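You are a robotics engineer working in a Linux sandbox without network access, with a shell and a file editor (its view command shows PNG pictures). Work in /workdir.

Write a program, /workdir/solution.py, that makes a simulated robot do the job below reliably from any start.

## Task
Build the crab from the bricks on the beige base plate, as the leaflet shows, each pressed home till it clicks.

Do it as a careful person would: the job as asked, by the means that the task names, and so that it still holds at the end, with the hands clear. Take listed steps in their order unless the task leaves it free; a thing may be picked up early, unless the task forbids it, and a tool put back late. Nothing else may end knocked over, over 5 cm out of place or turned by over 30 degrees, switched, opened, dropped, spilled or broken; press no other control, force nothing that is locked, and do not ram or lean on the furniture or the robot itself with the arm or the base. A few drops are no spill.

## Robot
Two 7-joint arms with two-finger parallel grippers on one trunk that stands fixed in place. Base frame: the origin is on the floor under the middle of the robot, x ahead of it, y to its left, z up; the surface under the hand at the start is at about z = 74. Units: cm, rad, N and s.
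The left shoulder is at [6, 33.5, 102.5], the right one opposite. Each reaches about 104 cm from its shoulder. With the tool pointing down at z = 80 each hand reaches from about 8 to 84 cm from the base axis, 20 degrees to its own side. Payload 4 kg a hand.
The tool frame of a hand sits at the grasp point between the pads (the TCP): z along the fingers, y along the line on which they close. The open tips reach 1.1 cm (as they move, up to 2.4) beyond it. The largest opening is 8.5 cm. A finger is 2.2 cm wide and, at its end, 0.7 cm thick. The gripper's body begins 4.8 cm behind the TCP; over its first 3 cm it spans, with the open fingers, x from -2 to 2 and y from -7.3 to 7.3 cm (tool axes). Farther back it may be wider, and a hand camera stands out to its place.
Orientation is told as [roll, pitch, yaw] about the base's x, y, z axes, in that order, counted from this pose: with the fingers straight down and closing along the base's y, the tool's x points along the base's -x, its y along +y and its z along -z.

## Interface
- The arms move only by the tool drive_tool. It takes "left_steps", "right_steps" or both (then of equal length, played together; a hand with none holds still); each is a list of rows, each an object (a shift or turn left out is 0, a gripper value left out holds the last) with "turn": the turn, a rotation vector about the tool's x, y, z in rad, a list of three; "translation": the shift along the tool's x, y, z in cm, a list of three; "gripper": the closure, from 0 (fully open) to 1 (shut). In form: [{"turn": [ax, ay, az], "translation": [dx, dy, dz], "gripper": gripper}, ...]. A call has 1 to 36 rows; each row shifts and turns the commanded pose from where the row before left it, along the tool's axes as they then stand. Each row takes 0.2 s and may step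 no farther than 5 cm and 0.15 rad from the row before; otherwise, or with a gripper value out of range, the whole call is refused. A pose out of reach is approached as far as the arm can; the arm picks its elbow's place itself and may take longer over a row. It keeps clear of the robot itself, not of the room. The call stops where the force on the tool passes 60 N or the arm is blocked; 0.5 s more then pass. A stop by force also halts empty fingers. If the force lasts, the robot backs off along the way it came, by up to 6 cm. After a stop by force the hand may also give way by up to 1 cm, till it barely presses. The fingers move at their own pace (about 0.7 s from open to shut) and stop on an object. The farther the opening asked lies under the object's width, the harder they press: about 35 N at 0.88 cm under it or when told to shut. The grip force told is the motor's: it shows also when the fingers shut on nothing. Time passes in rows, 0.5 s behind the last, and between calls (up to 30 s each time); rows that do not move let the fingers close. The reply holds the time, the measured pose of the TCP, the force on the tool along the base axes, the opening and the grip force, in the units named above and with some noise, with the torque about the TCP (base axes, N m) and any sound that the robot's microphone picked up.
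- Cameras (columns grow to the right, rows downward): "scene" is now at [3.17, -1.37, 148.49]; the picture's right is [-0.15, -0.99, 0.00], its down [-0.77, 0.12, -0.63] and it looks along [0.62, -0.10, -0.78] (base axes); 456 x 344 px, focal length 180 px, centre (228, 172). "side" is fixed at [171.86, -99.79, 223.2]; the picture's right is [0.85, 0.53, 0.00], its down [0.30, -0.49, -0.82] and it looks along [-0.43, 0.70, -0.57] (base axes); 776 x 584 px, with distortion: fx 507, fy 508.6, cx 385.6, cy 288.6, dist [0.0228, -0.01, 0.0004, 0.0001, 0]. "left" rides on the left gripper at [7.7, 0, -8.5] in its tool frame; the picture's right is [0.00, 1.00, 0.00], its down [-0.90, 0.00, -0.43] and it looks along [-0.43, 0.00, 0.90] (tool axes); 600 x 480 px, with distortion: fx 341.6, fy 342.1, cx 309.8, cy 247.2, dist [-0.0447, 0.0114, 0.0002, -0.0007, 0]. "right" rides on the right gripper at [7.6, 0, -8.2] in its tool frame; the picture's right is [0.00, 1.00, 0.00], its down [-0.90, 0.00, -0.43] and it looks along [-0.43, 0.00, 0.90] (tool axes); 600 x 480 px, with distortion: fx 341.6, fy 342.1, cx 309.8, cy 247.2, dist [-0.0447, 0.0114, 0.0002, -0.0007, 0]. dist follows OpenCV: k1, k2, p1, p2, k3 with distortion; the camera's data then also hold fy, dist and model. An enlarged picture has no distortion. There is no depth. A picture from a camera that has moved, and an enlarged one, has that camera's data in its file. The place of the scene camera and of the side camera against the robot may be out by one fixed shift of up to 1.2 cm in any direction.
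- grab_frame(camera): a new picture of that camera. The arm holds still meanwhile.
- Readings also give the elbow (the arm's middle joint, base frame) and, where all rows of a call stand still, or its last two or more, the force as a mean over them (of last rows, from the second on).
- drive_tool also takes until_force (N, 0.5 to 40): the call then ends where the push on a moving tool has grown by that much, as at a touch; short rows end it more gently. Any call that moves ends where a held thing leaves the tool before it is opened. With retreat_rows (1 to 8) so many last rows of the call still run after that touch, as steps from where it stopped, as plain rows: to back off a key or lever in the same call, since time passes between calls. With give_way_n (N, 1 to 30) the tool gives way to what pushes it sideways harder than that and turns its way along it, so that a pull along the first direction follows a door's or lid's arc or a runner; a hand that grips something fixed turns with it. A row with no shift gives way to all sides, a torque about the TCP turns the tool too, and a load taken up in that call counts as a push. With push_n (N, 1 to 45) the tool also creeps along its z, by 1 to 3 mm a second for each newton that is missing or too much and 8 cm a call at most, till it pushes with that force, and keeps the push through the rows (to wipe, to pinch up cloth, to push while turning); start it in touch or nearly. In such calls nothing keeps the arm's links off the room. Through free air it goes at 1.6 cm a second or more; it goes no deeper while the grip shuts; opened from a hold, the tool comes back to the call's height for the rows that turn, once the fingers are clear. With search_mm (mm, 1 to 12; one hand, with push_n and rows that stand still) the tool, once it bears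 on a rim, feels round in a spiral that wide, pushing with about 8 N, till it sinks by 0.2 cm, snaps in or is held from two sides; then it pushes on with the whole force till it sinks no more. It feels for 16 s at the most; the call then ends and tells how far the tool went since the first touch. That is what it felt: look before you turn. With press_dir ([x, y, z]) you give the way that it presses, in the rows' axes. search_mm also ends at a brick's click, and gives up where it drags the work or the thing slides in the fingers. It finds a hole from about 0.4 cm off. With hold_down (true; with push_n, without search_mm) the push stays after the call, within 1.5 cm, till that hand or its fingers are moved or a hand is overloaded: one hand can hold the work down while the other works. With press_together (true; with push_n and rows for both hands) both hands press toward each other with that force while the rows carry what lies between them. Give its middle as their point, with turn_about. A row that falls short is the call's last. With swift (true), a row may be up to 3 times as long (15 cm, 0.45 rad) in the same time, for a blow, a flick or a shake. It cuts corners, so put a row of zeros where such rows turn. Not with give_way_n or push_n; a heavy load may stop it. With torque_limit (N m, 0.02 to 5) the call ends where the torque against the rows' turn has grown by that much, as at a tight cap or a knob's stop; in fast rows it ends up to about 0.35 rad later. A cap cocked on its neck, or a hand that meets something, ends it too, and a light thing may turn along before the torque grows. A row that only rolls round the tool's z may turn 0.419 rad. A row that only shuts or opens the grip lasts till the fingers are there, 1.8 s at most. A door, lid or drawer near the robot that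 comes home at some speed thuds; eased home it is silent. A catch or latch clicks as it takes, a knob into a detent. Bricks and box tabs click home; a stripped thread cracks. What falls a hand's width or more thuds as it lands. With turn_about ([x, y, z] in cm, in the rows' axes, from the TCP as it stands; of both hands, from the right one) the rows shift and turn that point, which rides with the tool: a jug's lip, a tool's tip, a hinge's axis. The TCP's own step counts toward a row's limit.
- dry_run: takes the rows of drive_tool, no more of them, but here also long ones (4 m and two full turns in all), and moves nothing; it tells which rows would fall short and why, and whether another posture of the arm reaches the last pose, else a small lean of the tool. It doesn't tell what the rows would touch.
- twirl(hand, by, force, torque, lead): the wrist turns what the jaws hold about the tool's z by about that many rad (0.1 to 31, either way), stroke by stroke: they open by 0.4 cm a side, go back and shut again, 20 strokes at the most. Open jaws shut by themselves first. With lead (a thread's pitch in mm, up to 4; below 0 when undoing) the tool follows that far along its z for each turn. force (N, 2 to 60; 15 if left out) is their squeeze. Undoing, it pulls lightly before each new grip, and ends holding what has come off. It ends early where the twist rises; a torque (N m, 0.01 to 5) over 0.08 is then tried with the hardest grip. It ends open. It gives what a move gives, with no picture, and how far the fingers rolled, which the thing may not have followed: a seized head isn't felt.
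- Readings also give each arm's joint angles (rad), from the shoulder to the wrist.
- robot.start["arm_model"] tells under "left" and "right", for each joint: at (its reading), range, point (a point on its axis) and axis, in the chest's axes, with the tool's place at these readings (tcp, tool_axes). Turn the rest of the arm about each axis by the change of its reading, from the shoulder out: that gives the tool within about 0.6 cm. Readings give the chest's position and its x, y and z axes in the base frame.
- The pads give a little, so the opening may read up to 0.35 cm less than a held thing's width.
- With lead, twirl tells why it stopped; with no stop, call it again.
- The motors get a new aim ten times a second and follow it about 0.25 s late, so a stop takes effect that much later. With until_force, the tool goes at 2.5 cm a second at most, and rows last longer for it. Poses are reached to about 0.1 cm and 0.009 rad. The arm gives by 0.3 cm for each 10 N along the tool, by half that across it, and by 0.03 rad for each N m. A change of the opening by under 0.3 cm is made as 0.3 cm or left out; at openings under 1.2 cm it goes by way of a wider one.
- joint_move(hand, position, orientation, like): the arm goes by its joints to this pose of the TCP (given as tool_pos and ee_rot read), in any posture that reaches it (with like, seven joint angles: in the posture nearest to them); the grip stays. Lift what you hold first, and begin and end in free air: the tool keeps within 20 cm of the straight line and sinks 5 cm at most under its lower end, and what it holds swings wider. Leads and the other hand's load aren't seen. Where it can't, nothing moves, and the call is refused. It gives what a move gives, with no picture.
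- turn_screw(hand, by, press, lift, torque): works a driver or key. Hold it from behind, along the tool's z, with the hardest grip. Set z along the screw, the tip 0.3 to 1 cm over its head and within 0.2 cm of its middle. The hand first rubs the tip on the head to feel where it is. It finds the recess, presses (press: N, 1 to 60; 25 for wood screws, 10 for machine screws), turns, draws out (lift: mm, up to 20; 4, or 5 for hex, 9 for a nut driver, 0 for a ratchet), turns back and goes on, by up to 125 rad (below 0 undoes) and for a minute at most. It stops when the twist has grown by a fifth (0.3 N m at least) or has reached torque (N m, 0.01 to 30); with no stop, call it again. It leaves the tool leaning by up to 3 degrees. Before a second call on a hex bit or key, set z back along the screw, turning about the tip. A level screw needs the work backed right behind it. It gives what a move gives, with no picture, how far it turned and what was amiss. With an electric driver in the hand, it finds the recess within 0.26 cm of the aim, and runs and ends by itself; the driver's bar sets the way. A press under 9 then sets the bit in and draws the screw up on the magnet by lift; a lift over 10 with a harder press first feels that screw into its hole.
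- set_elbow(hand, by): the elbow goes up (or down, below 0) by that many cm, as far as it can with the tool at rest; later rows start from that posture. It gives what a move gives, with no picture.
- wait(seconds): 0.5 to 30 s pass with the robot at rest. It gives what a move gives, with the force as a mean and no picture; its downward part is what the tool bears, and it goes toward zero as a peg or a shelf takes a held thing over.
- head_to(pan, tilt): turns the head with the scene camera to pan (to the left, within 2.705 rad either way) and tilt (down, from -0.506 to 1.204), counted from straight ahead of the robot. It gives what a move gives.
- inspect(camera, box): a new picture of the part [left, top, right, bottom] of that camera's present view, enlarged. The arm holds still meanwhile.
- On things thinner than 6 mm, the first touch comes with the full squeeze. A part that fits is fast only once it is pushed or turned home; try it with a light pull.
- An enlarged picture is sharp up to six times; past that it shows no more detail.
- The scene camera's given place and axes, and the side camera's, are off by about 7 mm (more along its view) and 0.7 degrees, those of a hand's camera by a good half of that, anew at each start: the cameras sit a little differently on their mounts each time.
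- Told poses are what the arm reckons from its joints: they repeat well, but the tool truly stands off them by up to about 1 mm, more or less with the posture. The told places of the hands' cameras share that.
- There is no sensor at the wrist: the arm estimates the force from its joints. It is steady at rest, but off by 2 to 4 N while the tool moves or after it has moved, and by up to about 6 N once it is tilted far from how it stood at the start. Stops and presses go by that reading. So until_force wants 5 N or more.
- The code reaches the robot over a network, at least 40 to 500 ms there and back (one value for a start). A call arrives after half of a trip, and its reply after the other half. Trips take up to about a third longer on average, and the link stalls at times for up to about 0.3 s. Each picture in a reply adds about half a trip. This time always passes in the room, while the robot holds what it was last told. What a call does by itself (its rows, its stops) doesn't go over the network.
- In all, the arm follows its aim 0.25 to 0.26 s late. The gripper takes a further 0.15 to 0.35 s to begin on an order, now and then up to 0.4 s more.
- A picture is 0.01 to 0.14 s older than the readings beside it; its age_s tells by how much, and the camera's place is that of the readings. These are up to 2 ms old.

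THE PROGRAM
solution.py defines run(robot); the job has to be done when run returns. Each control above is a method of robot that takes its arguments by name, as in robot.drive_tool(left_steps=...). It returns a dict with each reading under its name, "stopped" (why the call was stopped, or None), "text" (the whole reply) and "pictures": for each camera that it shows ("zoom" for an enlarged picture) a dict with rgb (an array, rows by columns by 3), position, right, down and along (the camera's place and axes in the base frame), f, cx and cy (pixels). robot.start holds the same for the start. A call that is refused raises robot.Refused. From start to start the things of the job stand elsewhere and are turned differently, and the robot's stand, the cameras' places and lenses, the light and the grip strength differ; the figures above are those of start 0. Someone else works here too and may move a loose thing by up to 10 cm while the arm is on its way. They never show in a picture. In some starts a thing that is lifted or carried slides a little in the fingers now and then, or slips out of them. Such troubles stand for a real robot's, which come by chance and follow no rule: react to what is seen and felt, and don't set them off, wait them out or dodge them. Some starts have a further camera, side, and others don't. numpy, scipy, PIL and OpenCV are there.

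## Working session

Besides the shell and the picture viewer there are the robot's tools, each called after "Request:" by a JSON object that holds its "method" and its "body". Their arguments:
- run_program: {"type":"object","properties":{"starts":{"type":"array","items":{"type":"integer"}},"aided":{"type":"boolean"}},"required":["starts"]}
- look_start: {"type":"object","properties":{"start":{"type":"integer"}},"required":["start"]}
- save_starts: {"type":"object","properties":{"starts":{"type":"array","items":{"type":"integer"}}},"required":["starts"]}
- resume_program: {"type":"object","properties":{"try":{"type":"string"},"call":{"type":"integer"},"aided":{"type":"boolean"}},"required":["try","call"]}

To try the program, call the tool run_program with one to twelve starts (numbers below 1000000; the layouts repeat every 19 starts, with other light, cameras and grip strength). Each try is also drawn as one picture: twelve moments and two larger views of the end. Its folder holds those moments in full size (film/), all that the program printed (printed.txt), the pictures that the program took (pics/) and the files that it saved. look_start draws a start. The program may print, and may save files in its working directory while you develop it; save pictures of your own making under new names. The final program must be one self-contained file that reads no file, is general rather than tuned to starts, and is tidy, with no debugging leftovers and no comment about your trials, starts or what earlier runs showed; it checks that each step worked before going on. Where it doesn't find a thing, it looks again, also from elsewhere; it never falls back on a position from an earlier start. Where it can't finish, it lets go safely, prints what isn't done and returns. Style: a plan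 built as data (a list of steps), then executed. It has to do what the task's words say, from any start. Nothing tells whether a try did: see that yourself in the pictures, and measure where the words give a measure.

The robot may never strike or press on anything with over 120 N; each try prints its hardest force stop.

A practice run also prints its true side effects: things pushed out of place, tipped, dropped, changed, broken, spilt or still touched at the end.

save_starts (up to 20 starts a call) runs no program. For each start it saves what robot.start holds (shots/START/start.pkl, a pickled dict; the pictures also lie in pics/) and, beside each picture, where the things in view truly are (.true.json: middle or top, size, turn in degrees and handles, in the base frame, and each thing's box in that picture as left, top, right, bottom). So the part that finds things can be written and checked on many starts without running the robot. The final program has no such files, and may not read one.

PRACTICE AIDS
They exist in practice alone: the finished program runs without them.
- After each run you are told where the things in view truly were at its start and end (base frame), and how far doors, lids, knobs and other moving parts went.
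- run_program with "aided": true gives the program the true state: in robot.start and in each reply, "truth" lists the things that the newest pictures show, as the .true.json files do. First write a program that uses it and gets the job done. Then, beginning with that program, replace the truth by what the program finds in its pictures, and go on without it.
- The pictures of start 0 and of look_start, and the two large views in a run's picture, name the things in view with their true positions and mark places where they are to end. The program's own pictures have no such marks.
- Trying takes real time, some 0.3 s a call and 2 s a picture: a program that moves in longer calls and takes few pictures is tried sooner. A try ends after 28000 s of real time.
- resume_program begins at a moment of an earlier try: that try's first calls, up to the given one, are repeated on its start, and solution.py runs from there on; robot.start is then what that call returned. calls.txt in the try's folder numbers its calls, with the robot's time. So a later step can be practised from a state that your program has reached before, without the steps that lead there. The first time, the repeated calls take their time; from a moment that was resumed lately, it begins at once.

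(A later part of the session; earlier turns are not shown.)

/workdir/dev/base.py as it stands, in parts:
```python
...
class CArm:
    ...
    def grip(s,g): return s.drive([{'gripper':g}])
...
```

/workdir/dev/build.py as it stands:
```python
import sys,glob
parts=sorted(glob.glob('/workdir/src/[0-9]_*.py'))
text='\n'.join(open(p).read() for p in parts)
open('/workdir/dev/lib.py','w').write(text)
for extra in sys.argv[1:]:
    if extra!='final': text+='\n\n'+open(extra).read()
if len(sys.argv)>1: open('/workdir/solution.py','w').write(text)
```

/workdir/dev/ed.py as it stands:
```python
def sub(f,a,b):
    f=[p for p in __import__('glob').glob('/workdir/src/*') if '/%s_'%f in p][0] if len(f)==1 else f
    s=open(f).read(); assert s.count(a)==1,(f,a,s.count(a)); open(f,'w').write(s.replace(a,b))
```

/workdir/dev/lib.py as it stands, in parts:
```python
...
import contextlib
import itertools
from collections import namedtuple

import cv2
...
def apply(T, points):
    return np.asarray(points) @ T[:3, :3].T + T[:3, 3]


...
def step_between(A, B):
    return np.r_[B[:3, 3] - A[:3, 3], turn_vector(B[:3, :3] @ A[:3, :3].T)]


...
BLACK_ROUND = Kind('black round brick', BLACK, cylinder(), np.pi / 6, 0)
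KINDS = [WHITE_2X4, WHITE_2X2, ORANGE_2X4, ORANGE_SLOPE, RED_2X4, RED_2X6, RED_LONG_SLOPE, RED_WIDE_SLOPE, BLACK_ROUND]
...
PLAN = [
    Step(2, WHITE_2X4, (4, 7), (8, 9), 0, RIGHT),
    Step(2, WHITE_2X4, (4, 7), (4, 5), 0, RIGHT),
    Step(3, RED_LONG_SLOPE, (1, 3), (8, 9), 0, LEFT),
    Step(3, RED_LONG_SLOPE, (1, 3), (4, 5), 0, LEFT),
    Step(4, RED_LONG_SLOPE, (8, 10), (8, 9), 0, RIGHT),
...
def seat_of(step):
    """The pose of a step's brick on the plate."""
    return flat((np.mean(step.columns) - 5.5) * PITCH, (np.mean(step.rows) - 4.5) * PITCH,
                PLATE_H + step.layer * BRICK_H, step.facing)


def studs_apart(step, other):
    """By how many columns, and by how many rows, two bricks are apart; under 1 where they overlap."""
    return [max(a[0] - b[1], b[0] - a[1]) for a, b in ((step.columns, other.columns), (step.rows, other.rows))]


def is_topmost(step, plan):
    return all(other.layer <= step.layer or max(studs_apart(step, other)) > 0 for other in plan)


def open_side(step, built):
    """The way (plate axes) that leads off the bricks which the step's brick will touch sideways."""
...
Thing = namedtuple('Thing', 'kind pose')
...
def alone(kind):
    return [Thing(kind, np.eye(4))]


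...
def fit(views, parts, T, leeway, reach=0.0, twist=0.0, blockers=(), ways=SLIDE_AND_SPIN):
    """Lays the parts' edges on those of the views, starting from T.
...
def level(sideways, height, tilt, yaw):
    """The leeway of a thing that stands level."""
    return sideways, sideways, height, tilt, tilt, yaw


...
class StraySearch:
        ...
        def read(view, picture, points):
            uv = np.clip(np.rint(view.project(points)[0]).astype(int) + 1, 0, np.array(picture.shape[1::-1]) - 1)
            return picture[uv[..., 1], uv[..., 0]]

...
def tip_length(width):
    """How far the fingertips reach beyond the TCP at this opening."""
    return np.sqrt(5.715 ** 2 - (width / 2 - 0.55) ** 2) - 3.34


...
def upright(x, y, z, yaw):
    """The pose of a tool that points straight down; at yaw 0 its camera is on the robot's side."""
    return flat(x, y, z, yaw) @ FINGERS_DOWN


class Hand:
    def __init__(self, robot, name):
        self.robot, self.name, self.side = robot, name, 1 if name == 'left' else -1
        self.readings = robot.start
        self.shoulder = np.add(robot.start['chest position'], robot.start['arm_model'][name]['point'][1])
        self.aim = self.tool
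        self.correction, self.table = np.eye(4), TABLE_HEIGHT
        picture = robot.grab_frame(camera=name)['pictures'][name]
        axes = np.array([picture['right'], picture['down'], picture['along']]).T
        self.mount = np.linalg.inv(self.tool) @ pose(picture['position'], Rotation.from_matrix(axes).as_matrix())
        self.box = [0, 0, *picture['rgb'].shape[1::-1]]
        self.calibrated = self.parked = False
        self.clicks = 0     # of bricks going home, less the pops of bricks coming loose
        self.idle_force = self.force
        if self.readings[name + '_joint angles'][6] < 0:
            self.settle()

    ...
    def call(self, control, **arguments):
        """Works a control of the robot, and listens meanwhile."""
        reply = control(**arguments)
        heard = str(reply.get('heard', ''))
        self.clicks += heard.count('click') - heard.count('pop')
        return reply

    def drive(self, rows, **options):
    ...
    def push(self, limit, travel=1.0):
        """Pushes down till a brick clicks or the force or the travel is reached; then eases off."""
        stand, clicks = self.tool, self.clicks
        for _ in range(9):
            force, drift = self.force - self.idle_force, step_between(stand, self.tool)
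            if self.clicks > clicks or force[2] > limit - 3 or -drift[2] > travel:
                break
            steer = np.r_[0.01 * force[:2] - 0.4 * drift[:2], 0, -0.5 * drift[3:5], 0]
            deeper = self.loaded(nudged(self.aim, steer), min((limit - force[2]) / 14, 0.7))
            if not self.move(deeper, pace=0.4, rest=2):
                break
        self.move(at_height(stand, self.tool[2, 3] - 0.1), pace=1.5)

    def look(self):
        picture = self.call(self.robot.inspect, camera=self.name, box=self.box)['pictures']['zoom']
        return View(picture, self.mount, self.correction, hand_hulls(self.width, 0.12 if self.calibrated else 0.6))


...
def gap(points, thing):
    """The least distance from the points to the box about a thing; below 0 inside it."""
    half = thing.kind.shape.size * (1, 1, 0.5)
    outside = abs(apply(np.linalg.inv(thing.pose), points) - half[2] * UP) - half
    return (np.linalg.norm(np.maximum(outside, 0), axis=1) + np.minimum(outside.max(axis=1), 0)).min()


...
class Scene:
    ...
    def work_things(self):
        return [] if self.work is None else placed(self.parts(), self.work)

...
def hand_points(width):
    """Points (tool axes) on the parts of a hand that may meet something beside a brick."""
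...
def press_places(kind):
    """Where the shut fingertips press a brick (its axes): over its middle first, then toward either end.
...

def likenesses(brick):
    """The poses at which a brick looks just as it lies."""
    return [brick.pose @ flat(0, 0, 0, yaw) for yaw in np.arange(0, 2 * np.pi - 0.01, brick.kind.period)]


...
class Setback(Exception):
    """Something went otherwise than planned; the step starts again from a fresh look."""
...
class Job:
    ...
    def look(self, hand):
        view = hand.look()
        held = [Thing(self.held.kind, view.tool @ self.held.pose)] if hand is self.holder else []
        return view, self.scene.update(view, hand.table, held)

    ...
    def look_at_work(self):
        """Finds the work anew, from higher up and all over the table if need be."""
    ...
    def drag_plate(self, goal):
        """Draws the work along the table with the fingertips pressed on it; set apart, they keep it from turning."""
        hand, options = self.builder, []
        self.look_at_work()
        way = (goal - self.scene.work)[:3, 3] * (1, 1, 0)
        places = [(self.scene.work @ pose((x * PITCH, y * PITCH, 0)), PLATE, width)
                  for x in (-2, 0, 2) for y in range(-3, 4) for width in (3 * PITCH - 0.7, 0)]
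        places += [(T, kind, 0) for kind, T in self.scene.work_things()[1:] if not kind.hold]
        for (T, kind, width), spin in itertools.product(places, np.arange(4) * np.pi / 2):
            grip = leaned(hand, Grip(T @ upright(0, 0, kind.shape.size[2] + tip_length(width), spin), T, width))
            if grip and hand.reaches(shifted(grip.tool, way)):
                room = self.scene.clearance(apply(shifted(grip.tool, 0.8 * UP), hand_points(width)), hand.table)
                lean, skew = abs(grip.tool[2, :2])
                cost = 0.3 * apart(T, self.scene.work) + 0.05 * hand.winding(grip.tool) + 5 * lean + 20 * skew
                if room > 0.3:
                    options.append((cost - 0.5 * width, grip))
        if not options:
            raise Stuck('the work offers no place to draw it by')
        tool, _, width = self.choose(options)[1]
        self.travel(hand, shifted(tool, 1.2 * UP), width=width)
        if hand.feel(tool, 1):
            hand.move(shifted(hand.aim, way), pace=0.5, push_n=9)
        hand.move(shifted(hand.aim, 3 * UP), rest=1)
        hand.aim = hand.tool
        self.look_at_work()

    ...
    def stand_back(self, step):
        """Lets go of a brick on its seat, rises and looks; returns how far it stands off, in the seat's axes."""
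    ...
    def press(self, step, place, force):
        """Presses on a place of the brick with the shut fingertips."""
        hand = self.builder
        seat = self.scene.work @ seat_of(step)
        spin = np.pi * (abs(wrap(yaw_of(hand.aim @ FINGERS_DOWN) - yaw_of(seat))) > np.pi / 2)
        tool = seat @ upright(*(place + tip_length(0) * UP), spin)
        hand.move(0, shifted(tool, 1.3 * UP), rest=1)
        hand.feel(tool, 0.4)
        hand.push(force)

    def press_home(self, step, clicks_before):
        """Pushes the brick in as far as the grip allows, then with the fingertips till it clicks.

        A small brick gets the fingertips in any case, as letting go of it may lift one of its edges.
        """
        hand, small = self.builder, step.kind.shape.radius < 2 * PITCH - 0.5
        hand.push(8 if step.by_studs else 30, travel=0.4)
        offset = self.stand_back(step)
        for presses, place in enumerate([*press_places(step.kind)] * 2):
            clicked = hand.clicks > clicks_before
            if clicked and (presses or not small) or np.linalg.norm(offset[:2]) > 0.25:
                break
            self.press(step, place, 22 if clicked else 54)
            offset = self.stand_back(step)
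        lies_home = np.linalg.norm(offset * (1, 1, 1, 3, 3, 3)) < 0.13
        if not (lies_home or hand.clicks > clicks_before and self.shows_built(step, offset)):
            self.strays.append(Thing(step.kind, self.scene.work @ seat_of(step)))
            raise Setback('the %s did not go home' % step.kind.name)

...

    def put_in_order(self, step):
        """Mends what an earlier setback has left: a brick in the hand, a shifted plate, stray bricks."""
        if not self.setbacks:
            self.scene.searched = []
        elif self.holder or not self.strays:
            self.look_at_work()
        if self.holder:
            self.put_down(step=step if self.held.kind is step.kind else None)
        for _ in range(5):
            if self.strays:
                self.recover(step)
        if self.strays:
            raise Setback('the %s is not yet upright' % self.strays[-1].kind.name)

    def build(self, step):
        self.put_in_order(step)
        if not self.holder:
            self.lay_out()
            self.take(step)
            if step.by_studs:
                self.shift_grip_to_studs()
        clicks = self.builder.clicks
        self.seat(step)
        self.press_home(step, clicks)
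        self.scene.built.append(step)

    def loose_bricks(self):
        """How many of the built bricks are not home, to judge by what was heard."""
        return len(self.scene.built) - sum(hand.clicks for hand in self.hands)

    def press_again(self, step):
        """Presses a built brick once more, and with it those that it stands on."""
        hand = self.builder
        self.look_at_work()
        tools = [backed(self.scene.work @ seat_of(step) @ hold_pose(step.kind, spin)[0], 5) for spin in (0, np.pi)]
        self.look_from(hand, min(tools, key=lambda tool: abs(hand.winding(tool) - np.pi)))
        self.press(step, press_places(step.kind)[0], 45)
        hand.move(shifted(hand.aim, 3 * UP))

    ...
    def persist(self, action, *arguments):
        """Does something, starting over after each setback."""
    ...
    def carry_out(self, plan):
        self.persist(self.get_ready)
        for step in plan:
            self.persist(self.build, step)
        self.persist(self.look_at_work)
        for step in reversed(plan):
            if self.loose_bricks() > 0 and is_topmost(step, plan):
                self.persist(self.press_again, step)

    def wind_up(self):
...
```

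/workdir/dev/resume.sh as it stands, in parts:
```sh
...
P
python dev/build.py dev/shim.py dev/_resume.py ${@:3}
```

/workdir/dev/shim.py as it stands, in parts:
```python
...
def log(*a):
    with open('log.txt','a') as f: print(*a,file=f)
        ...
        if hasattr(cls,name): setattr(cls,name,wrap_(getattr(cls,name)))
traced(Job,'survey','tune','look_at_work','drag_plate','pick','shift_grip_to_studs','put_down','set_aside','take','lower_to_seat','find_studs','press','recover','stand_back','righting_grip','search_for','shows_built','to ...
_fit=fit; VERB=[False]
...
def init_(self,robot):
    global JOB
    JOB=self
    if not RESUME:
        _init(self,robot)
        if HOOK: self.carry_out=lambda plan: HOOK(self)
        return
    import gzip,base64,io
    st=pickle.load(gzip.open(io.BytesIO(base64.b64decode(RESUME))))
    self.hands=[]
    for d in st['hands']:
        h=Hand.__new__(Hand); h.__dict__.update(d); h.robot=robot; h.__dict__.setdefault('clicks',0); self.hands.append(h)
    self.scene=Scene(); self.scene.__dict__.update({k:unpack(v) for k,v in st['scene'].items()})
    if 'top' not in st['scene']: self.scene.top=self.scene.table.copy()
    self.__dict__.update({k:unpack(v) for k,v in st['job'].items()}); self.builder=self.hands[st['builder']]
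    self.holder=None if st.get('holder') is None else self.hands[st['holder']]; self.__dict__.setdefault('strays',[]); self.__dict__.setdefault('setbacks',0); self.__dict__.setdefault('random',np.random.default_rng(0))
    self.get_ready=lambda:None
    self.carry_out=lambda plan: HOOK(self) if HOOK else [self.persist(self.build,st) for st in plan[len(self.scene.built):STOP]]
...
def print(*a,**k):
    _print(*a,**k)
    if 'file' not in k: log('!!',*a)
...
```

```bash
cd /workdir && rm -rf dev/src_041 && cp -r src dev/src_041 && cat > dev/e1.py <<'E'
import sys; sys.path.insert(0,'dev')
from ed import sub
sub('1','import itertools\n','import itertools\nimport re\n')
sub('1','''def is_topmost(step, plan):
    return all(other.layer <= step.layer or max(studs_apart(step, other)) > 0 for other in plan)


''','')
sub('3','''        self.clicks = 0     # of bricks going home, less the pops of bricks coming loose
''','''        self.sounds = []    # the clicks of bricks going home and the pops of bricks coming loose
''')
sub('3','''        heard = str(reply.get('heard', ''))
        self.clicks += heard.count('click') - heard.count('pop')
        return reply
''','''        self.sounds += re.findall('click|pop', str(reply.get('heard', '')))
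        return reply

    def has_clicked(self, since):
        """Whether the latest sound, beyond so many that were heard before, is a click."""
        return self.sounds[since:][-1:] == ['click']
''')
sub('3','''        """Pushes down till a brick clicks or the force or the travel is reached; then eases off."""
        stand, clicks = self.tool, self.clicks
        for _ in range(9):
            force, drift = self.force - self.idle_force, step_between(stand, self.tool)
            if self.clicks > clicks or force[2] > limit - 3 or -drift[2] > travel:
                break
''','''        """Pushes down till the force or the travel is reached, or a little past a click; then eases off."""
        stand, heard = self.tool, len(self.sounds)
        for _ in range(9):
            force, drift = self.force - self.idle_force, step_between(stand, self.tool)
            if self.has_clicked(heard):
                limit = min(limit, force[2] + 9)
            if force[2] > limit - 3 or -drift[2] > travel:
                break
''')
sub('5','''def likenesses(brick):''','''def open_press_place(step, plan):
    """A place for pressing a step's brick that the higher bricks leave open, or None."""
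    higher = [Thing(other.kind, seat_of(other)) for other in plan if other.layer > step.layer]
    fingers = np.array(list(itertools.product((-1.1, 0, 1.1), (-1.1, 0, 1.1), (0.5, 2.5))))
    return next((place for place in press_places(step.kind)
                 if all(gap(apply(seat_of(step), place + fingers), other) > 0.3 for other in higher)), None)


def likenesses(brick):''')
sub('6','''        places += [(T, kind, 0) for kind, T in self.scene.work_things()[1:] if not kind.hold]
''','''        places += [(T, kind, 0) for kind, T in self.scene.work_things()[1:] if not kind.hold and kind is not BLACK_ROUND]
''')
sub('6','''        """Presses on a place of the brick with the shut fingertips."""''','''        """Presses on a place of the brick with the shut fingertips; returns by how much it then stands too high."""''')
sub('6','''        hand.push(force)

    def press_home''','''        hand.push(force)
        return (hand.tool - tool)[2, 3]

    def press_home''')
s=open('src/6_job.py').read()
a=s.index('    def press_home'); b=s.index('    def put_in_order')
s=s[:a]+'''    def press_home(self, step, heard):
        """Pushes the brick in as far as the grip allows, then with the fingertips till it has clicked and lies flush.

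        It gets the fingertips in any case, as one of its edges may still be up after a click in the grip.
        """
        hand = self.builder
        hand.push(8 if step.by_studs else 30, travel=0.4)
        offset, too_high = self.stand_back(step), np.inf
        for presses, place in enumerate([*press_places(step.kind)] * 2):
            if hand.has_clicked(heard) and too_high < 0.15 or np.linalg.norm(offset[:2]) > 0.25:
                break
            too_high = self.press(step, place, 32 if hand.has_clicked(heard) and not presses else 54)
            offset = self.stand_back(step)
        on_its_studs = max(too_high, np.linalg.norm(offset[:2]), 4 * np.linalg.norm(offset[3:])) < 0.25
        if not (on_its_studs or hand.has_clicked(heard) and self.shows_built(step)):
            self.strays.append(Thing(step.kind, self.scene.work @ seat_of(step)))
            raise Setback('the %s did not go home' % step.kind.name)

    def shows_built(self, step):
        """Whether a second look shows a brick on its own seat."""
        self.look_at_work()
        seat, leeway = self.scene.work @ seat_of(step), level(0.1, 0.1, 0.01, 0.01)
        result = fit([self.builder.look()], alone(step.kind), seat, leeway, blockers=self.scene.work_things())
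        return result.outline > 0.4

'''+s[b:]
open('src/6_job.py','w').write(s)
sub('6','''        clicks = self.builder.clicks
        self.seat(step)
        self.press_home(step, clicks)
''','''        heard = len(self.builder.sounds)
        self.seat(step)
        self.press_home(step, heard)
''')
sub('6','''        return len(self.scene.built) - sum(hand.clicks for hand in self.hands)

    def press_again(self, step):''','''        sounds = [sound for hand in self.hands for sound in hand.sounds]
        return len(self.scene.built) - sounds.count('click') + sounds.count('pop')

    def press_again(self, step, place):''')
sub('6','''        self.press(step, press_places(step.kind)[0], 45)
''','''        self.press(step, place, 45)
''')
sub('6','''            if self.loose_bricks() > 0 and is_topmost(step, plan):
                self.persist(self.press_again, step)
''','''            place = open_press_place(step, plan)
            if self.loose_bricks() > 0 and place is not None:
                self.persist(self.press_again, step, place)
''')
sub('dev/shim.py',"h.__dict__.setdefault('clicks',0)","h.__dict__.setdefault('sounds',['click']*d.get('clicks',0))")
E
python dev/e1.py && python dev/build.py && python - <<'E'
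import sys; sys.path.insert(0,'dev')
from lib import *
for i,s in enumerate(PLAN): print(i,s.kind.name,open_press_place(s,PLAN))
E
awk 'length>120' src/*; grep -n "studs_apart\|clicks" src/* dev/R
```

```text
0 white 2x4 brick None
1 white 2x4 brick None
2 red 2x3 sloped brick [1.1  0.   1.59]
3 red 2x3 sloped brick [1.1  0.   1.59]
4 red 2x3 sloped brick [1.1  0.   1.59]
5 red 2x3 sloped brick [1.1  0.   1.59]
6 orange 2x4 brick [1.58 0.   2.34]
7 orange 2x4 brick [1.58 0.   2.34]
8 orange 2x2 sloped brick [0.92 0.   1.92]
9 orange 2x2 sloped brick [0.92 0.   1.92]
10 red 2x6 brick [-3.18  0.    2.34]
11 red 2x6 brick None
12 red 2x6 brick None
13 red 2x4 brick [0.   0.   2.34]
14 red 2x4 sloped brick [0.92 0.   1.92]
15 red 2x4 sloped brick [0.92 0.   1.92]
16 white 2x2 brick None
17 white 2x2 brick None
18 black round brick [0.   0.   2.34]
19 black round brick [0.   0.   2.34]
        places += [(T, kind, 0) for kind, T in self.scene.work_things()[1:] if not kind.hold and kind is not BLACK_ROUND]
src/1_model.py:195:def studs_apart(step, other):
src/1_model.py:204:        gaps = studs_apart(step, other)
src/3_hand.py:45:        self.sounds = []    # the clicks of bricks going home and the pops of bricks coming loose
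dev/R:29:    print('  clicks',''.join(str(r['click']) for b,r in sorted(rows.items()) if b>=0),'presses',''.join(str(r['press']) for b,r in sorted(rows.items()) if b>=0),'rings',''.join(str(min(9,r['rings'])) for b,r in sorted(rows.items()) if b>=0))
```

```bash
cd /workdir && cat > dev/e2.py <<'E'
import sys; sys.path.insert(0,'dev')
from ed import sub
sub('5','''    fingers = np.array(list(itertools.product((-1.1, 0, 1.1), (-1.1, 0, 1.1), (0.5, 2.5))))
    return next((place for place in press_places(step.kind)
                 if all(gap(apply(seat_of(step), place + fingers), other) > 0.3 for other in higher)), None)
''','''    fingers = apply(upright(0, 0, tip_length(0), 0), hand_points(0))
    return next((place for place in press_places(step.kind)
                 if all(gap(apply(seat_of(step), place + fingers), other) > 0.6 for other in higher)), None)
''')
sub('6','''        places += [(T, kind, 0) for kind, T in self.scene.work_things()[1:] if not kind.hold and kind is not BLACK_ROUND]
''','''        places += [(T, kind, 0) for kind, T in self.scene.work_things()[1:] if len(kind.shape.studs) >= 8]
''')
E
python dev/e2.py && python dev/build.py && python - <<'E'
import sys; sys.path.insert(0,'dev')
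from lib import *
print([(i,open_press_place(s,PLAN)) for i,s in enumerate(PLAN)])
print([(k.name,len(k.shape.studs)) for k in KINDS])
E
awk 'length>120' src/*
cat > dev/_again.py <<'E'
# ---- practice hook: after the build, press every open brick again; a click means that one was not home
def HOOK(job):
    Job.carry_out(job,PLAN)
    log('!! LOOSE',job.loose_bricks(),' '.join(s[0] for s in job.builder.sounds))
    for step in reversed(PLAN):
        place=open_press_place(step,PLAN)
        if place is not None:
            before=len(job.builder.sounds)
            job.persist(job.press_again,step,place)
            if job.builder.sounds[before:]: log('!! RECHECK',PLAN.index(step),job.builder.sounds[before:])
    job.look_at_work()
E
sed -i "s/'press_again')/'press_again')/" dev/shim.py; python dev/build.py dev/shim.py dev/_again.py; python -c "import ast;ast.parse(open('solution.py').read())"
```

```text
[(0, None), (1, None), (2, array([1.1 , 0.  , 1.59])), (3, array([1.1 , 0.  , 1.59])), (4, array([1.1 , 0.  , 1.59])), (5, array([1.1 , 0.  , 1.59])), (6, None), (7, None), (8, array([0.92, 0.  , 1.92])), (9, array([0.92, 0.  , 1.92])), (10, None), (11, None), (12, None), (13, array([0.  , 0.  , 2.34])), (14, array([0.92, 0.  , 1.92])), (15, array([0.92, 0.  , 1.92])), (16, None), (17, None), (18, array([0.  , 0.  , 2.34])), (19, array([0.  , 0.  , 2.34]))]
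[('white 2x4 brick', 8), ('white 2x2 brick', 4), ('orange 2x4 brick', 8), ('orange 2x2 sloped brick', 2), ('red 2x4 brick', 8), ('red 2x6 brick', 12), ('red 2x3 sloped brick', 2), ('red 2x4 sloped brick', 4), ('black round brick', 1)]
```

Request:
{"method": "run_program", "body": {"starts": [306,122,123,124,125,126], "aided": true}}

```text
start 306: the program ran to its end; ended at 1568 s after 897 calls; force stops 0; side effects: none; picture: runs/042_start306/film.png
truly, at the start (base frame, cm): beige base plate middle [75.0, -11.2, 74.5], turned -116.0 degrees; white two-by-four brick middle [70.9, 29.6, 75.2], turned 103.0 degrees; white two-by-four brick middle [71.0, 7.5, 75.2], turned -76.0 degrees; red two-by-three sloped brick middle [53.7, -48.9, 75.2], turned -64.0 degrees; red two-by-three sloped brick middle [78.1, 21.8, 75.2], turned -104.0 degrees; red two-by-three sloped brick middle [79.7, -28.8, 75.2], turned 85.0 degrees; red two-by-three sloped brick middle [61.1, -44.4, 75.2], turned -91.0 degrees; orange two-by-four brick middle [81.9, 9.4, 75.2], turned -76.0 degrees; orange two-by-four brick middle [55.2, 5.1, 75.2], turned 70.0 degrees; orange two-by-two sloped brick middle [59.7, -36.2, 75.2], turned 47.0 degrees; orange two-by-two sloped brick middle [71.4, 16.0, 75.2], turned -68.0 degrees; red two-by-six brick middle [72.0, -31.9, 75.2], turned -85.0 degrees; red two-by-six brick middle [66.2, -33.0, 75.2], turned -94.0 degrees; red two-by-six brick middle [64.7, 9.4, 75.2], turned -82.0 degrees; red two-by-four brick middle [91.0, 17.8, 75.2], turned 86.0 degrees; red two-by-four sloped brick middle [64.7, 25.1, 75.2], turned 6.0 degrees
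truly, at the end (base frame, cm): beige base plate middle [63.6, -13.3, 74.5], turned -122.0 degrees; white two-by-four brick middle [69.0, -16.7, 75.8], turned 58.0 degrees; white two-by-four brick middle [63.6, -13.3, 75.8], turned -122.0 degrees; red two-by-three sloped brick middle [66.5, -8.6, 75.8], turned 58.0 degrees; red two-by-three sloped brick middle [60.6, -18.1, 75.8], turned -122.0 degrees; red two-by-three sloped brick middle [66.1, -21.5, 75.8], turned -122.0 degrees; red two-by-three sloped brick middle [72.0, -12.0, 75.8], turned 58.0 degrees; orange two-by-four brick middle [57.0, -14.9, 75.8], turned -32.0 degrees; orange two-by-four brick middle [62.0, -6.7, 75.8], turned -32.0 degrees; orange two-by-two sloped brick middle [60.7, -5.9, 77.7], turned 148.0 degrees; orange two-by-two sloped brick middle [55.6, -14.1, 77.7], turned 148.0 degrees; red two-by-six brick middle [68.0, -12.3, 77.7], turned -32.0 degrees; red two-by-six brick middle [66.3, -15.0, 77.7], turned -32.0 degrees; red two-by-six brick middle [64.6, -17.8, 77.7], turned -32.0 degrees; red two-by-four brick middle [67.7, -15.9, 79.7], turned 148.0 degrees; red two-by-four sloped brick middle [66.0, -18.6, 79.6], turned -122.0 degrees
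not done: 2 of the bricks in place did not click home

start 122: the program ran to its end; ended at 1691 s after 920 calls; force stops 1, the hardest at 63 N; side effects: none; picture: runs/042_start122/film.png
truly, at the start (base frame, cm): beige base plate middle [70.4, -8.6, 74.5], turned -119.0 degrees; white two-by-four brick middle [71.6, 28.2, 75.2], turned 103.0 degrees; white two-by-four brick middle [69.1, 11.2, 75.2], turned -83.0 degrees; red two-by-three sloped brick middle [57.1, -43.9, 75.2], turned -60.0 degrees; red two-by-three sloped brick middle [76.5, 19.9, 75.2], turned -97.0 degrees; red two-by-three sloped brick middle [81.4, -27.5, 75.2], turned 100.0 degrees; red two-by-three sloped brick middle [78.7, -47.3, 75.2], turned -110.0 degrees; orange two-by-four brick middle [78.1, 10.4, 75.2], turned -95.0 degrees; orange two-by-four brick middle [54.1, 8.1, 75.2], turned 96.0 degrees; orange two-by-two sloped brick middle [57.3, -34.0, 75.2], turned 48.0 degrees; orange two-by-two sloped brick middle [71.3, 18.6, 75.2], turned -90.0 degrees; red two-by-six brick middle [71.3, -31.4, 75.2], turned -73.0 degrees; red two-by-six brick middle [64.7, -27.1, 75.2], turned -91.0 degrees; red two-by-six brick middle [63.9, 14.5, 75.2], turned -90.0 degrees; red two-by-four brick middle [84.2, 19.9, 75.2], turned 87.0 degrees; red two-by-four sloped brick middle [64.1, 29.0, 75.2], turned 10.0 degrees
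truly, at the end (base frame, cm): beige base plate middle [62.2, -11.3, 74.5], turned -123.0 degrees; white two-by-four brick middle [67.5, -14.8, 75.8], turned 58.0 degrees; white two-by-four brick middle [62.2, -11.3, 75.8], turned -122.0 degrees; red two-by-three sloped brick middle [70.6, -10.1, 75.8], turned 57.0 degrees; red two-by-three sloped brick middle [59.1, -16.1, 75.8], turned -122.0 degrees; red two-by-three sloped brick middle [64.5, -19.5, 75.8], turned -123.0 degrees; red two-by-three sloped brick middle [65.2, -6.6, 75.8], turned 57.0 degrees; orange two-by-four brick middle [55.5, -12.8, 75.8], turned -33.0 degrees; orange two-by-four brick middle [60.7, -4.7, 75.8], turned 147.0 degrees; orange two-by-two sloped brick middle [59.3, -3.9, 77.7], turned 147.0 degrees; orange two-by-two sloped brick middle [54.2, -12.0, 77.7], turned 147.0 degrees; red two-by-six brick middle [64.8, -13.1, 77.7], turned -33.0 degrees; red two-by-six brick middle [66.6, -10.4, 77.7], turned -33.0 degrees; red two-by-six brick middle [63.1, -15.8, 77.7], turned -33.0 degrees; red two-by-four brick middle [66.2, -13.9, 79.6], turned 147.0 degrees; red two-by-four sloped brick middle [64.5, -16.6, 79.6], turned -123.0 degrees
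trying again, as the red 2x6 brick slipped out of the fingers
not done: 1 of the bricks in place did not click home

start 123: the program ran to its end; ended at 1653 s after 946 calls; force stops 0; side effects: none; picture: runs/042_start123/film.png
truly, at the start (base frame, cm): beige base plate middle [68.4, -9.1, 74.5], turned -78.0 degrees; white two-by-four brick middle [71.2, 30.3, 75.2], turned 60.0 degrees; white two-by-four brick middle [71.1, 8.3, 75.2], turned -81.0 degrees; red two-by-three sloped brick middle [69.3, -54.0, 75.2], turned -82.0 degrees; red two-by-three sloped brick middle [76.8, 20.2, 75.2], turned -96.0 degrees; red two-by-three sloped brick middle [82.0, -32.2, 75.2], turned 75.0 degrees; red two-by-three sloped brick middle [64.3, -42.9, 75.2], turned -100.0 degrees; orange two-by-four brick middle [77.6, 9.0, 75.2], turned -88.0 degrees; orange two-by-four brick middle [54.2, 5.3, 75.2], turned 108.0 degrees; orange two-by-two sloped brick middle [54.2, -23.4, 75.2], turned 120.0 degrees; orange two-by-two sloped brick middle [71.1, 16.6, 75.2], turned -84.0 degrees; red two-by-six brick middle [71.0, -27.2, 75.2], turned -92.0 degrees; red two-by-six brick middle [63.8, -33.6, 75.2], turned -91.0 degrees; red two-by-six brick middle [63.7, 15.4, 75.2], turned -87.0 degrees; red two-by-four brick middle [83.8, 28.5, 75.2], turned 112.0 degrees; red two-by-four sloped brick middle [64.6, 26.0, 75.2], turned 8.0 degrees
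truly, at the end (base frame, cm): beige base plate middle [62.8, -8.5, 74.5], turned -71.0 degrees; white two-by-four brick middle [68.8, -6.5, 75.8], turned -71.0 degrees; white two-by-four brick middle [62.8, -8.5, 75.8], turned -71.0 degrees; red two-by-three sloped brick middle [60.9, -3.2, 75.8], turned 109.0 degrees; red two-by-three sloped brick middle [64.6, -13.8, 75.8], turned -71.0 degrees; red two-by-three sloped brick middle [70.6, -11.8, 75.8], turned -71.0 degrees; red two-by-three sloped brick middle [67.0, -1.2, 75.8], turned 109.0 degrees; orange two-by-four brick middle [59.8, -14.6, 75.8], turned -161.0 degrees; orange two-by-four brick middle [56.7, -5.6, 75.8], turned 19.0 degrees; orange two-by-two sloped brick middle [55.1, -6.1, 77.7], turned -161.0 degrees; orange two-by-two sloped brick middle [58.3, -15.2, 77.7], turned -161.0 degrees; red two-by-six brick middle [65.8, -7.5, 77.7], turned 19.0 degrees; red two-by-six brick middle [66.8, -10.5, 77.7], turned 19.0 degrees; red two-by-six brick middle [64.7, -4.5, 77.7], turned -161.0 degrees; red two-by-four brick middle [67.3, -7.0, 79.7], turned -161.0 degrees; red two-by-four sloped brick middle [68.3, -10.0, 79.6], turned -71.0 degrees
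trying again, as the white 2x2 brick slipped out of the fingers
not done: 1 of the bricks in place did not click home

start 124: the program ran to its end; ended at 1556 s after 897 calls; force stops 1, the hardest at 61 N; side effects: none; picture: runs/042_start124/film.png
truly, at the start (base frame, cm): beige base plate middle [70.2, -12.4, 74.5], turned -54.0 degrees; white two-by-four brick middle [84.7, 17.4, 75.2], turned 60.0 degrees; white two-by-four brick middle [64.5, 7.2, 75.2], turned -80.0 degrees; red two-by-three sloped brick middle [56.1, -50.6, 75.2], turned -107.0 degrees; red two-by-three sloped brick middle [71.7, 12.3, 75.2], turned -85.0 degrees; red two-by-three sloped brick middle [81.2, -32.5, 75.2], turned 112.0 degrees; red two-by-three sloped brick middle [66.0, -42.9, 75.2], turned -99.0 degrees; orange two-by-four brick middle [79.5, 7.0, 75.2], turned -74.0 degrees; orange two-by-four brick middle [59.0, 12.0, 75.2], turned 94.0 degrees; orange two-by-two sloped brick middle [54.5, -19.5, 75.2], turned 102.0 degrees; orange two-by-two sloped brick middle [75.1, 18.9, 75.2], turned -71.0 degrees; red two-by-six brick middle [70.3, -33.2, 75.2], turned -84.0 degrees; red two-by-six brick middle [64.7, -32.6, 75.2], turned -86.0 degrees; red two-by-six brick middle [52.1, 7.3, 75.2], turned -81.0 degrees; red two-by-four brick middle [87.6, 27.2, 75.2], turned 70.0 degrees; red two-by-four sloped brick middle [65.5, 15.3, 75.2], turned -2.0 degrees
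truly, at the end (base frame, cm): beige base plate middle [60.8, -13.9, 74.5], turned -52.0 degrees; white two-by-four brick middle [60.8, -13.9, 75.8], turned -52.0 degrees; white two-by-four brick middle [65.8, -9.9, 75.8], turned -52.0 degrees; red two-by-three sloped brick middle [57.3, -9.5, 75.8], turned 128.0 degrees; red two-by-three sloped brick middle [69.3, -14.3, 75.8], turned -52.0 degrees; red two-by-three sloped brick middle [64.3, -18.3, 75.8], turned -52.0 degrees; red two-by-three sloped brick middle [62.3, -5.5, 75.8], turned 128.0 degrees; orange two-by-four brick middle [60.0, -20.7, 75.8], turned 38.0 degrees; orange two-by-four brick middle [54.0, -13.1, 75.8], turned 38.0 degrees; orange two-by-two sloped brick middle [52.8, -14.1, 77.7], turned -142.0 degrees; orange two-by-two sloped brick middle [58.7, -21.6, 77.7], turned -142.0 degrees; red two-by-six brick middle [61.3, -9.4, 77.7], turned -142.0 degrees; red two-by-six brick middle [65.3, -14.4, 77.7], turned -142.0 degrees; red two-by-six brick middle [64.5, -10.9, 77.7], turned -142.0 degrees; red two-by-four brick middle [64.5, -10.9, 79.7], turned 38.0 degrees; red two-by-four sloped brick middle [66.5, -13.4, 79.6], turned -52.0 degrees

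start 125: the program ran to its end; ended at 1697 s after 900 calls; force stops 1, the hardest at 62 N; side effects: none; picture: runs/042_start125/film.png
truly, at the start (base frame, cm): beige base plate middle [73.7, -9.5, 74.5], turned -93.0 degrees; white two-by-four brick middle [71.2, 28.6, 75.2], turned 95.0 degrees; white two-by-four brick middle [71.9, 12.0, 75.2], turned -105.0 degrees; red two-by-three sloped brick middle [58.7, -50.9, 75.2], turned -114.0 degrees; red two-by-three sloped brick middle [79.0, 14.8, 75.2], turned -78.0 degrees; red two-by-three sloped brick middle [79.6, -28.0, 75.2], turned 111.0 degrees; red two-by-three sloped brick middle [64.8, -46.2, 75.2], turned -93.0 degrees; orange two-by-four brick middle [82.4, 6.6, 75.2], turned -54.0 degrees; orange two-by-four brick middle [52.7, -1.3, 75.2], turned 106.0 degrees; orange two-by-two sloped brick middle [59.2, -27.8, 75.2], turned 97.0 degrees; orange two-by-two sloped brick middle [73.1, 20.7, 75.2], turned -77.0 degrees; red two-by-six brick middle [71.3, -28.7, 75.2], turned -103.0 degrees; red two-by-six brick middle [65.0, -33.3, 75.2], turned -90.0 degrees; red two-by-six brick middle [64.7, 11.2, 75.2], turned -98.0 degrees; red two-by-four brick middle [85.5, 19.9, 75.2], turned 75.0 degrees; red two-by-four sloped brick middle [65.0, 24.3, 75.2], turned 15.0 degrees
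truly, at the end (base frame, cm): beige base plate middle [61.8, -8.9, 74.5], turned -110.0 degrees; white two-by-four brick middle [61.8, -8.9, 75.8], turned 70.0 degrees; white two-by-four brick middle [67.8, -11.1, 75.8], turned -110.0 degrees; red two-by-three sloped brick middle [63.7, -3.7, 75.8], turned 70.0 degrees; red two-by-three sloped brick middle [65.9, -16.4, 75.8], turned -110.0 degrees; red two-by-three sloped brick middle [59.9, -14.2, 75.8], turned -110.0 degrees; red two-by-three sloped brick middle [69.7, -5.9, 75.8], turned 70.0 degrees; orange two-by-four brick middle [55.6, -11.8, 75.8], turned -20.0 degrees; orange two-by-four brick middle [58.9, -2.8, 75.8], turned 160.0 degrees; orange two-by-two sloped brick middle [57.4, -2.2, 77.7], turned 160.0 degrees; orange two-by-two sloped brick middle [54.1, -11.2, 77.7], turned 160.0 degrees; red two-by-six brick middle [64.8, -10.0, 77.7], turned -20.0 degrees; red two-by-six brick middle [65.9, -7.0, 77.7], turned -20.0 degrees; red two-by-six brick middle [63.7, -13.0, 77.7], turned 160.0 degrees; red two-by-four brick middle [66.3, -10.6, 79.7], turned -20.0 degrees; red two-by-four sloped brick middle [65.2, -13.6, 79.7], turned -110.0 degrees
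not done: 1 of the bricks in place did not click home

start 126: the program ran to its end; ended at 1969 s after 994 calls; force stops 1, the hardest at 62 N; side effects: none; picture: runs/042_start126/film.png
truly, at the start (base frame, cm): beige base plate middle [69.8, -8.3, 74.5], turned -105.0 degrees; white two-by-four brick middle [71.2, 25.8, 75.2], turned 83.0 degrees; white two-by-four brick middle [71.8, 10.2, 75.2], turned -92.0 degrees; red two-by-three sloped brick middle [54.9, -51.1, 75.2], turned -123.0 degrees; red two-by-three sloped brick middle [79.2, 19.7, 75.2], turned -97.0 degrees; red two-by-three sloped brick middle [79.0, -29.4, 75.2], turned 87.0 degrees; red two-by-three sloped brick middle [63.7, -48.4, 75.2], turned -105.0 degrees; orange two-by-four brick middle [81.3, 9.4, 75.2], turned -66.0 degrees; orange two-by-four brick middle [56.4, 8.8, 75.2], turned 95.0 degrees; orange two-by-two sloped brick middle [57.6, -24.3, 75.2], turned 98.0 degrees; orange two-by-two sloped brick middle [70.6, 16.9, 75.2], turned -86.0 degrees; red two-by-six brick middle [70.9, -33.7, 75.2], turned -96.0 degrees; red two-by-six brick middle [64.5, -34.0, 75.2], turned -86.0 degrees; red two-by-six brick middle [64.9, 16.5, 75.2], turned -99.0 degrees; red two-by-four brick middle [82.6, 28.6, 75.2], turned 76.0 degrees; red two-by-four sloped brick middle [63.0, 30.9, 75.2], turned 4.0 degrees
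truly, at the end (base frame, cm): beige base plate middle [59.7, -8.6, 74.5], turned -110.0 degrees; white two-by-four brick middle [65.7, -10.8, 75.8], turned 70.0 degrees; white two-by-four brick middle [59.7, -8.6, 75.8], turned 70.0 degrees; red two-by-three sloped brick middle [61.6, -3.4, 75.8], turned 70.0 degrees; red two-by-three sloped brick middle [57.8, -13.9, 75.8], turned -110.0 degrees; red two-by-three sloped brick middle [63.8, -16.1, 75.8], turned -110.0 degrees; red two-by-three sloped brick middle [67.6, -5.5, 75.8], turned 70.0 degrees; orange two-by-four brick middle [53.5, -11.5, 75.8], turned 160.0 degrees; orange two-by-four brick middle [56.8, -2.5, 75.8], turned 160.0 degrees; orange two-by-two sloped brick middle [55.3, -2.0, 77.7], turned 160.0 degrees; orange two-by-two sloped brick middle [52.0, -11.0, 77.7], turned 160.0 degrees; red two-by-six brick middle [63.8, -6.7, 77.7], turned -20.0 degrees; red two-by-six brick middle [62.7, -9.7, 77.7], turned -20.0 degrees; red two-by-six brick middle [61.6, -12.7, 77.7], turned 160.0 degrees; red two-by-four brick middle [64.2, -10.3, 79.6], turned -20.0 degrees; red two-by-four sloped brick middle [63.1, -13.3, 79.7], turned -110.0 degrees
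trying again, as the white 2x4 brick did not go home
trying again, as the white 2x4 brick did not go home
trying again, as the fingers missed the white 2x4 brick
trying again, as the white 2x4 brick is not where it was seen
not done: 2 of the bricks in place did not click home
```

```bash
cd /workdir; dev/R runs/042_*; grep -h "LOOSE\|RECHECK" runs/042_*/log.txt; for r in runs/042_*; do echo $r; grep "heard\|^> lower_to_seat\|^> press_again" $r/log.txt | sed -e 's/^> lower_to_seat step[0-9]*\(\[[0-9]*\]\).*/\1/' -e 's/^> press_again step[0-9]*\(\[[0-9]*\]\).*/A\1/' -e 's/^ *\.\([0-9]*\) .*heard: \([a-z, ]*\).*/\1:\2/' -e 's/stops so far//' | tr '\n' ' '; echo; done
```

```text
runs/042_start122 t 1691 grip 30.6 Fmax 52 ['end #920 1921s real, cpu 235']
  clicks 11111111111111111111 presses 111111111111111111123 rings 11111111111111111111
   0 left#49; #50 the red 2x6 slipped out of the fingers; left#62
   19 #770 LOOSE 0 c c c c c c c c c c c c c c c c c c c c; POP#877; #877 RECHECK 5 ['pop']; #920 not done: 1 of thes in place did not click home
runs/042_start123 t 1653 grip 25.7 Fmax 48 ['end #946 1835s real, cpu 220']
  clicks 11111111111111111111 presses 111111111111111111123 rings 11111111111111111111
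   16 left#634; #635 the white 2x2 slipped out of the fingers
   19 #793 LOOSE 0 c c c c c c c c c c c c c c c c c c c c; POP#929; #929 RECHECK 3 ['pop']; #946 not done: 1 of thes in place did not click home
runs/042_start124 t 1556 grip 21.8 Fmax 48 ['end #897 1850s real, cpu 211']
  clicks 11111111111111111111 presses 111111111111111111123 rings 11111111113111111111
   19 #750 LOOSE 0 c c c c c c c c c c c c c c c c c c c c; left#881
runs/042_start125 t 1697 grip 20.8 Fmax 52 ['end #900 1862s real, cpu 204']
  clicks 11111111111111111112 presses 111111111111111111123 rings 11111111111111111111
   19 POP#732; #752 LOOSE 0 c c c c c c c c c c c c c c c c c c c c p c; POP#856; #856 RECHECK 5 ['pop']; #900 not done: 1 of thes in place did not click home
runs/042_start126 t 1969 grip 32.1 Fmax 50 ['end #994 2174s real, cpu 239']
  clicks 11111111111111111111 presses 111111111111111111123 rings 71111111111111111111
   0 #83 the white 2x4 did not go home; #120 the white 2x4 did not go home
   1 #172 the fingers missed the white 2x4; #177 the white 2x4 is not where it was seen
   19 #845 LOOSE 0 c c c c c c c c c c c c c c c c c c c c; POP#950; #950 RECHECK 5 ['pop']; POP#977; #977 RECHECK 3 ['pop']; #994 not done: 2 of thes in place did not click home
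runs/042_start306 t 1568 grip 43.1 Fmax 47 ['end #897 1811s real, cpu 205']
  clicks 11111111111111111111 presses 111111111111111111123 rings 11111111111111111111
   19 #747 LOOSE 0 c c c c c c c c c c c c c c c c c c c c; POP#853; #853 RECHECK 5 ['pop']; POP#880; #880 RECHECK 3 ['pop']; #897 not done: 2 of thes in place did not click home
!! LOOSE 0 c c c c c c c c c c c c c c c c c c c c
!! RECHECK 5 ['pop']
!! LOOSE 0 c c c c c c c c c c c c c c c c c c c c
!! RECHECK 3 ['pop']
!! LOOSE 0 c c c c c c c c c c c c c c c c c c c c
!! LOOSE 0 c c c c c c c c c c c c c c c c c c c c p c
!! RECHECK 5 ['pop']
!! LOOSE 0 c c c c c c c c c c c c c c c c c c c c
!! RECHECK 5 ['pop']
!! RECHECK 3 ['pop']
!! LOOSE 0 c c c c c c c c c c c c c c c c c c c c
!! RECHECK 5 ['pop']
!! RECHECK 3 ['pop']
runs/042_start122
[0] 89:click [1] 127:click [2] 156:click [3] 193:click [4] 230:click [5] 269:click [6] 297:click [7] 336:click [8] 363:click [9] 401:click [10] 430:click [11] 472:click [12] 512:click  [13] 542:click  [14] 572:click  [15] 611:click  [16] 639:click  [17] 677:click  [18] 712:click  [19] 754:click  A[19] A[18] A[15] A[14] A[13] A[9] A[8] A[5] 877:pop  A[4] A[3] A[2] 
runs/042_start123
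[0] 84:click [1] 123:click [2] 152:click [3] 180:click [4] 218:click [5] 258:click [6] 287:click [7] 325:click [8] 352:click [9] 389:click [10] 418:click [11] 466:click [12] 514:click [13] 544:click [14] 574:click [15] 614:click [16] 663:click [17] 701:click [18] 737:click [19] 778:click A[19] A[18] A[15] A[14] A[13] A[9] A[8] A[5] A[4] A[3] 929:pop  A[2] 
runs/042_start124
[0] 93:click [1] 132:click [2] 160:click [3] 179:click [4] 218:click [5] 255:click [6] 284:click [7] 322:click [8] 358:click [9] 395:click [10] 427:click [11] 467:click [12] 497:click [13] 527:click [14] 565:click [15] 604:click [16] 622:click [17] 659:click [18] 697:click [19] 734:click A[19] A[18] A[15] A[14] A[13] A[9] A[8] A[5] A[4] A[3] A[2] 
runs/042_start125
[0] 84:click [1] 123:click [2] 152:click [3] 181:click [4] 219:click [5] 256:click [6] 284:click [7] 321:click [8] 348:click [9] 385:click [10] 414:click [11] 453:click [12] 493:click [13] 523:click [14] 562:click [15] 592:click [16] 620:click [17] 658:click [18] 696:click [19] 731:click 732:pop, click A[19] A[18] A[15] A[14] A[13] A[9] A[8] A[5] 856:pop  A[4] A[3] A[2] 
runs/042_start126
[0] [0] [0] 150:click [1] 205:click [2] 234:click [3] 263:click [4] 300:click [5] 340:click [6] 369:click [7] 407:click [8] 433:click [9] 471:click [10] 500:click [11] 541:click [12] 581:click [13] 611:click [14] 641:click [15] 680:click [16] 718:click [17] 754:click [18] 792:click [19] 830:click A[19] A[18] A[15] A[14] A[13] A[9] A[8] A[5] 950:pop  A[4] A[3] 977:pop  A[2] 
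runs/042_start306
[0] 77:click [1] 116:click [2] 145:click [3] 174:click [4] 211:click [5] 251:click [6] 281:click [7] 318:click [8] 345:click [9] 382:click [10] 411:click [11] 449:click [12] 490:click [13] 520:click [14] 550:click [15] 591:click [16] 619:click [17] 656:click [18] 694:click [19] 731:click A[19] A[18] A[15] A[14] A[13] A[9] A[8] A[5] 853:pop  A[4] A[3] 880:pop  A[2] 
```

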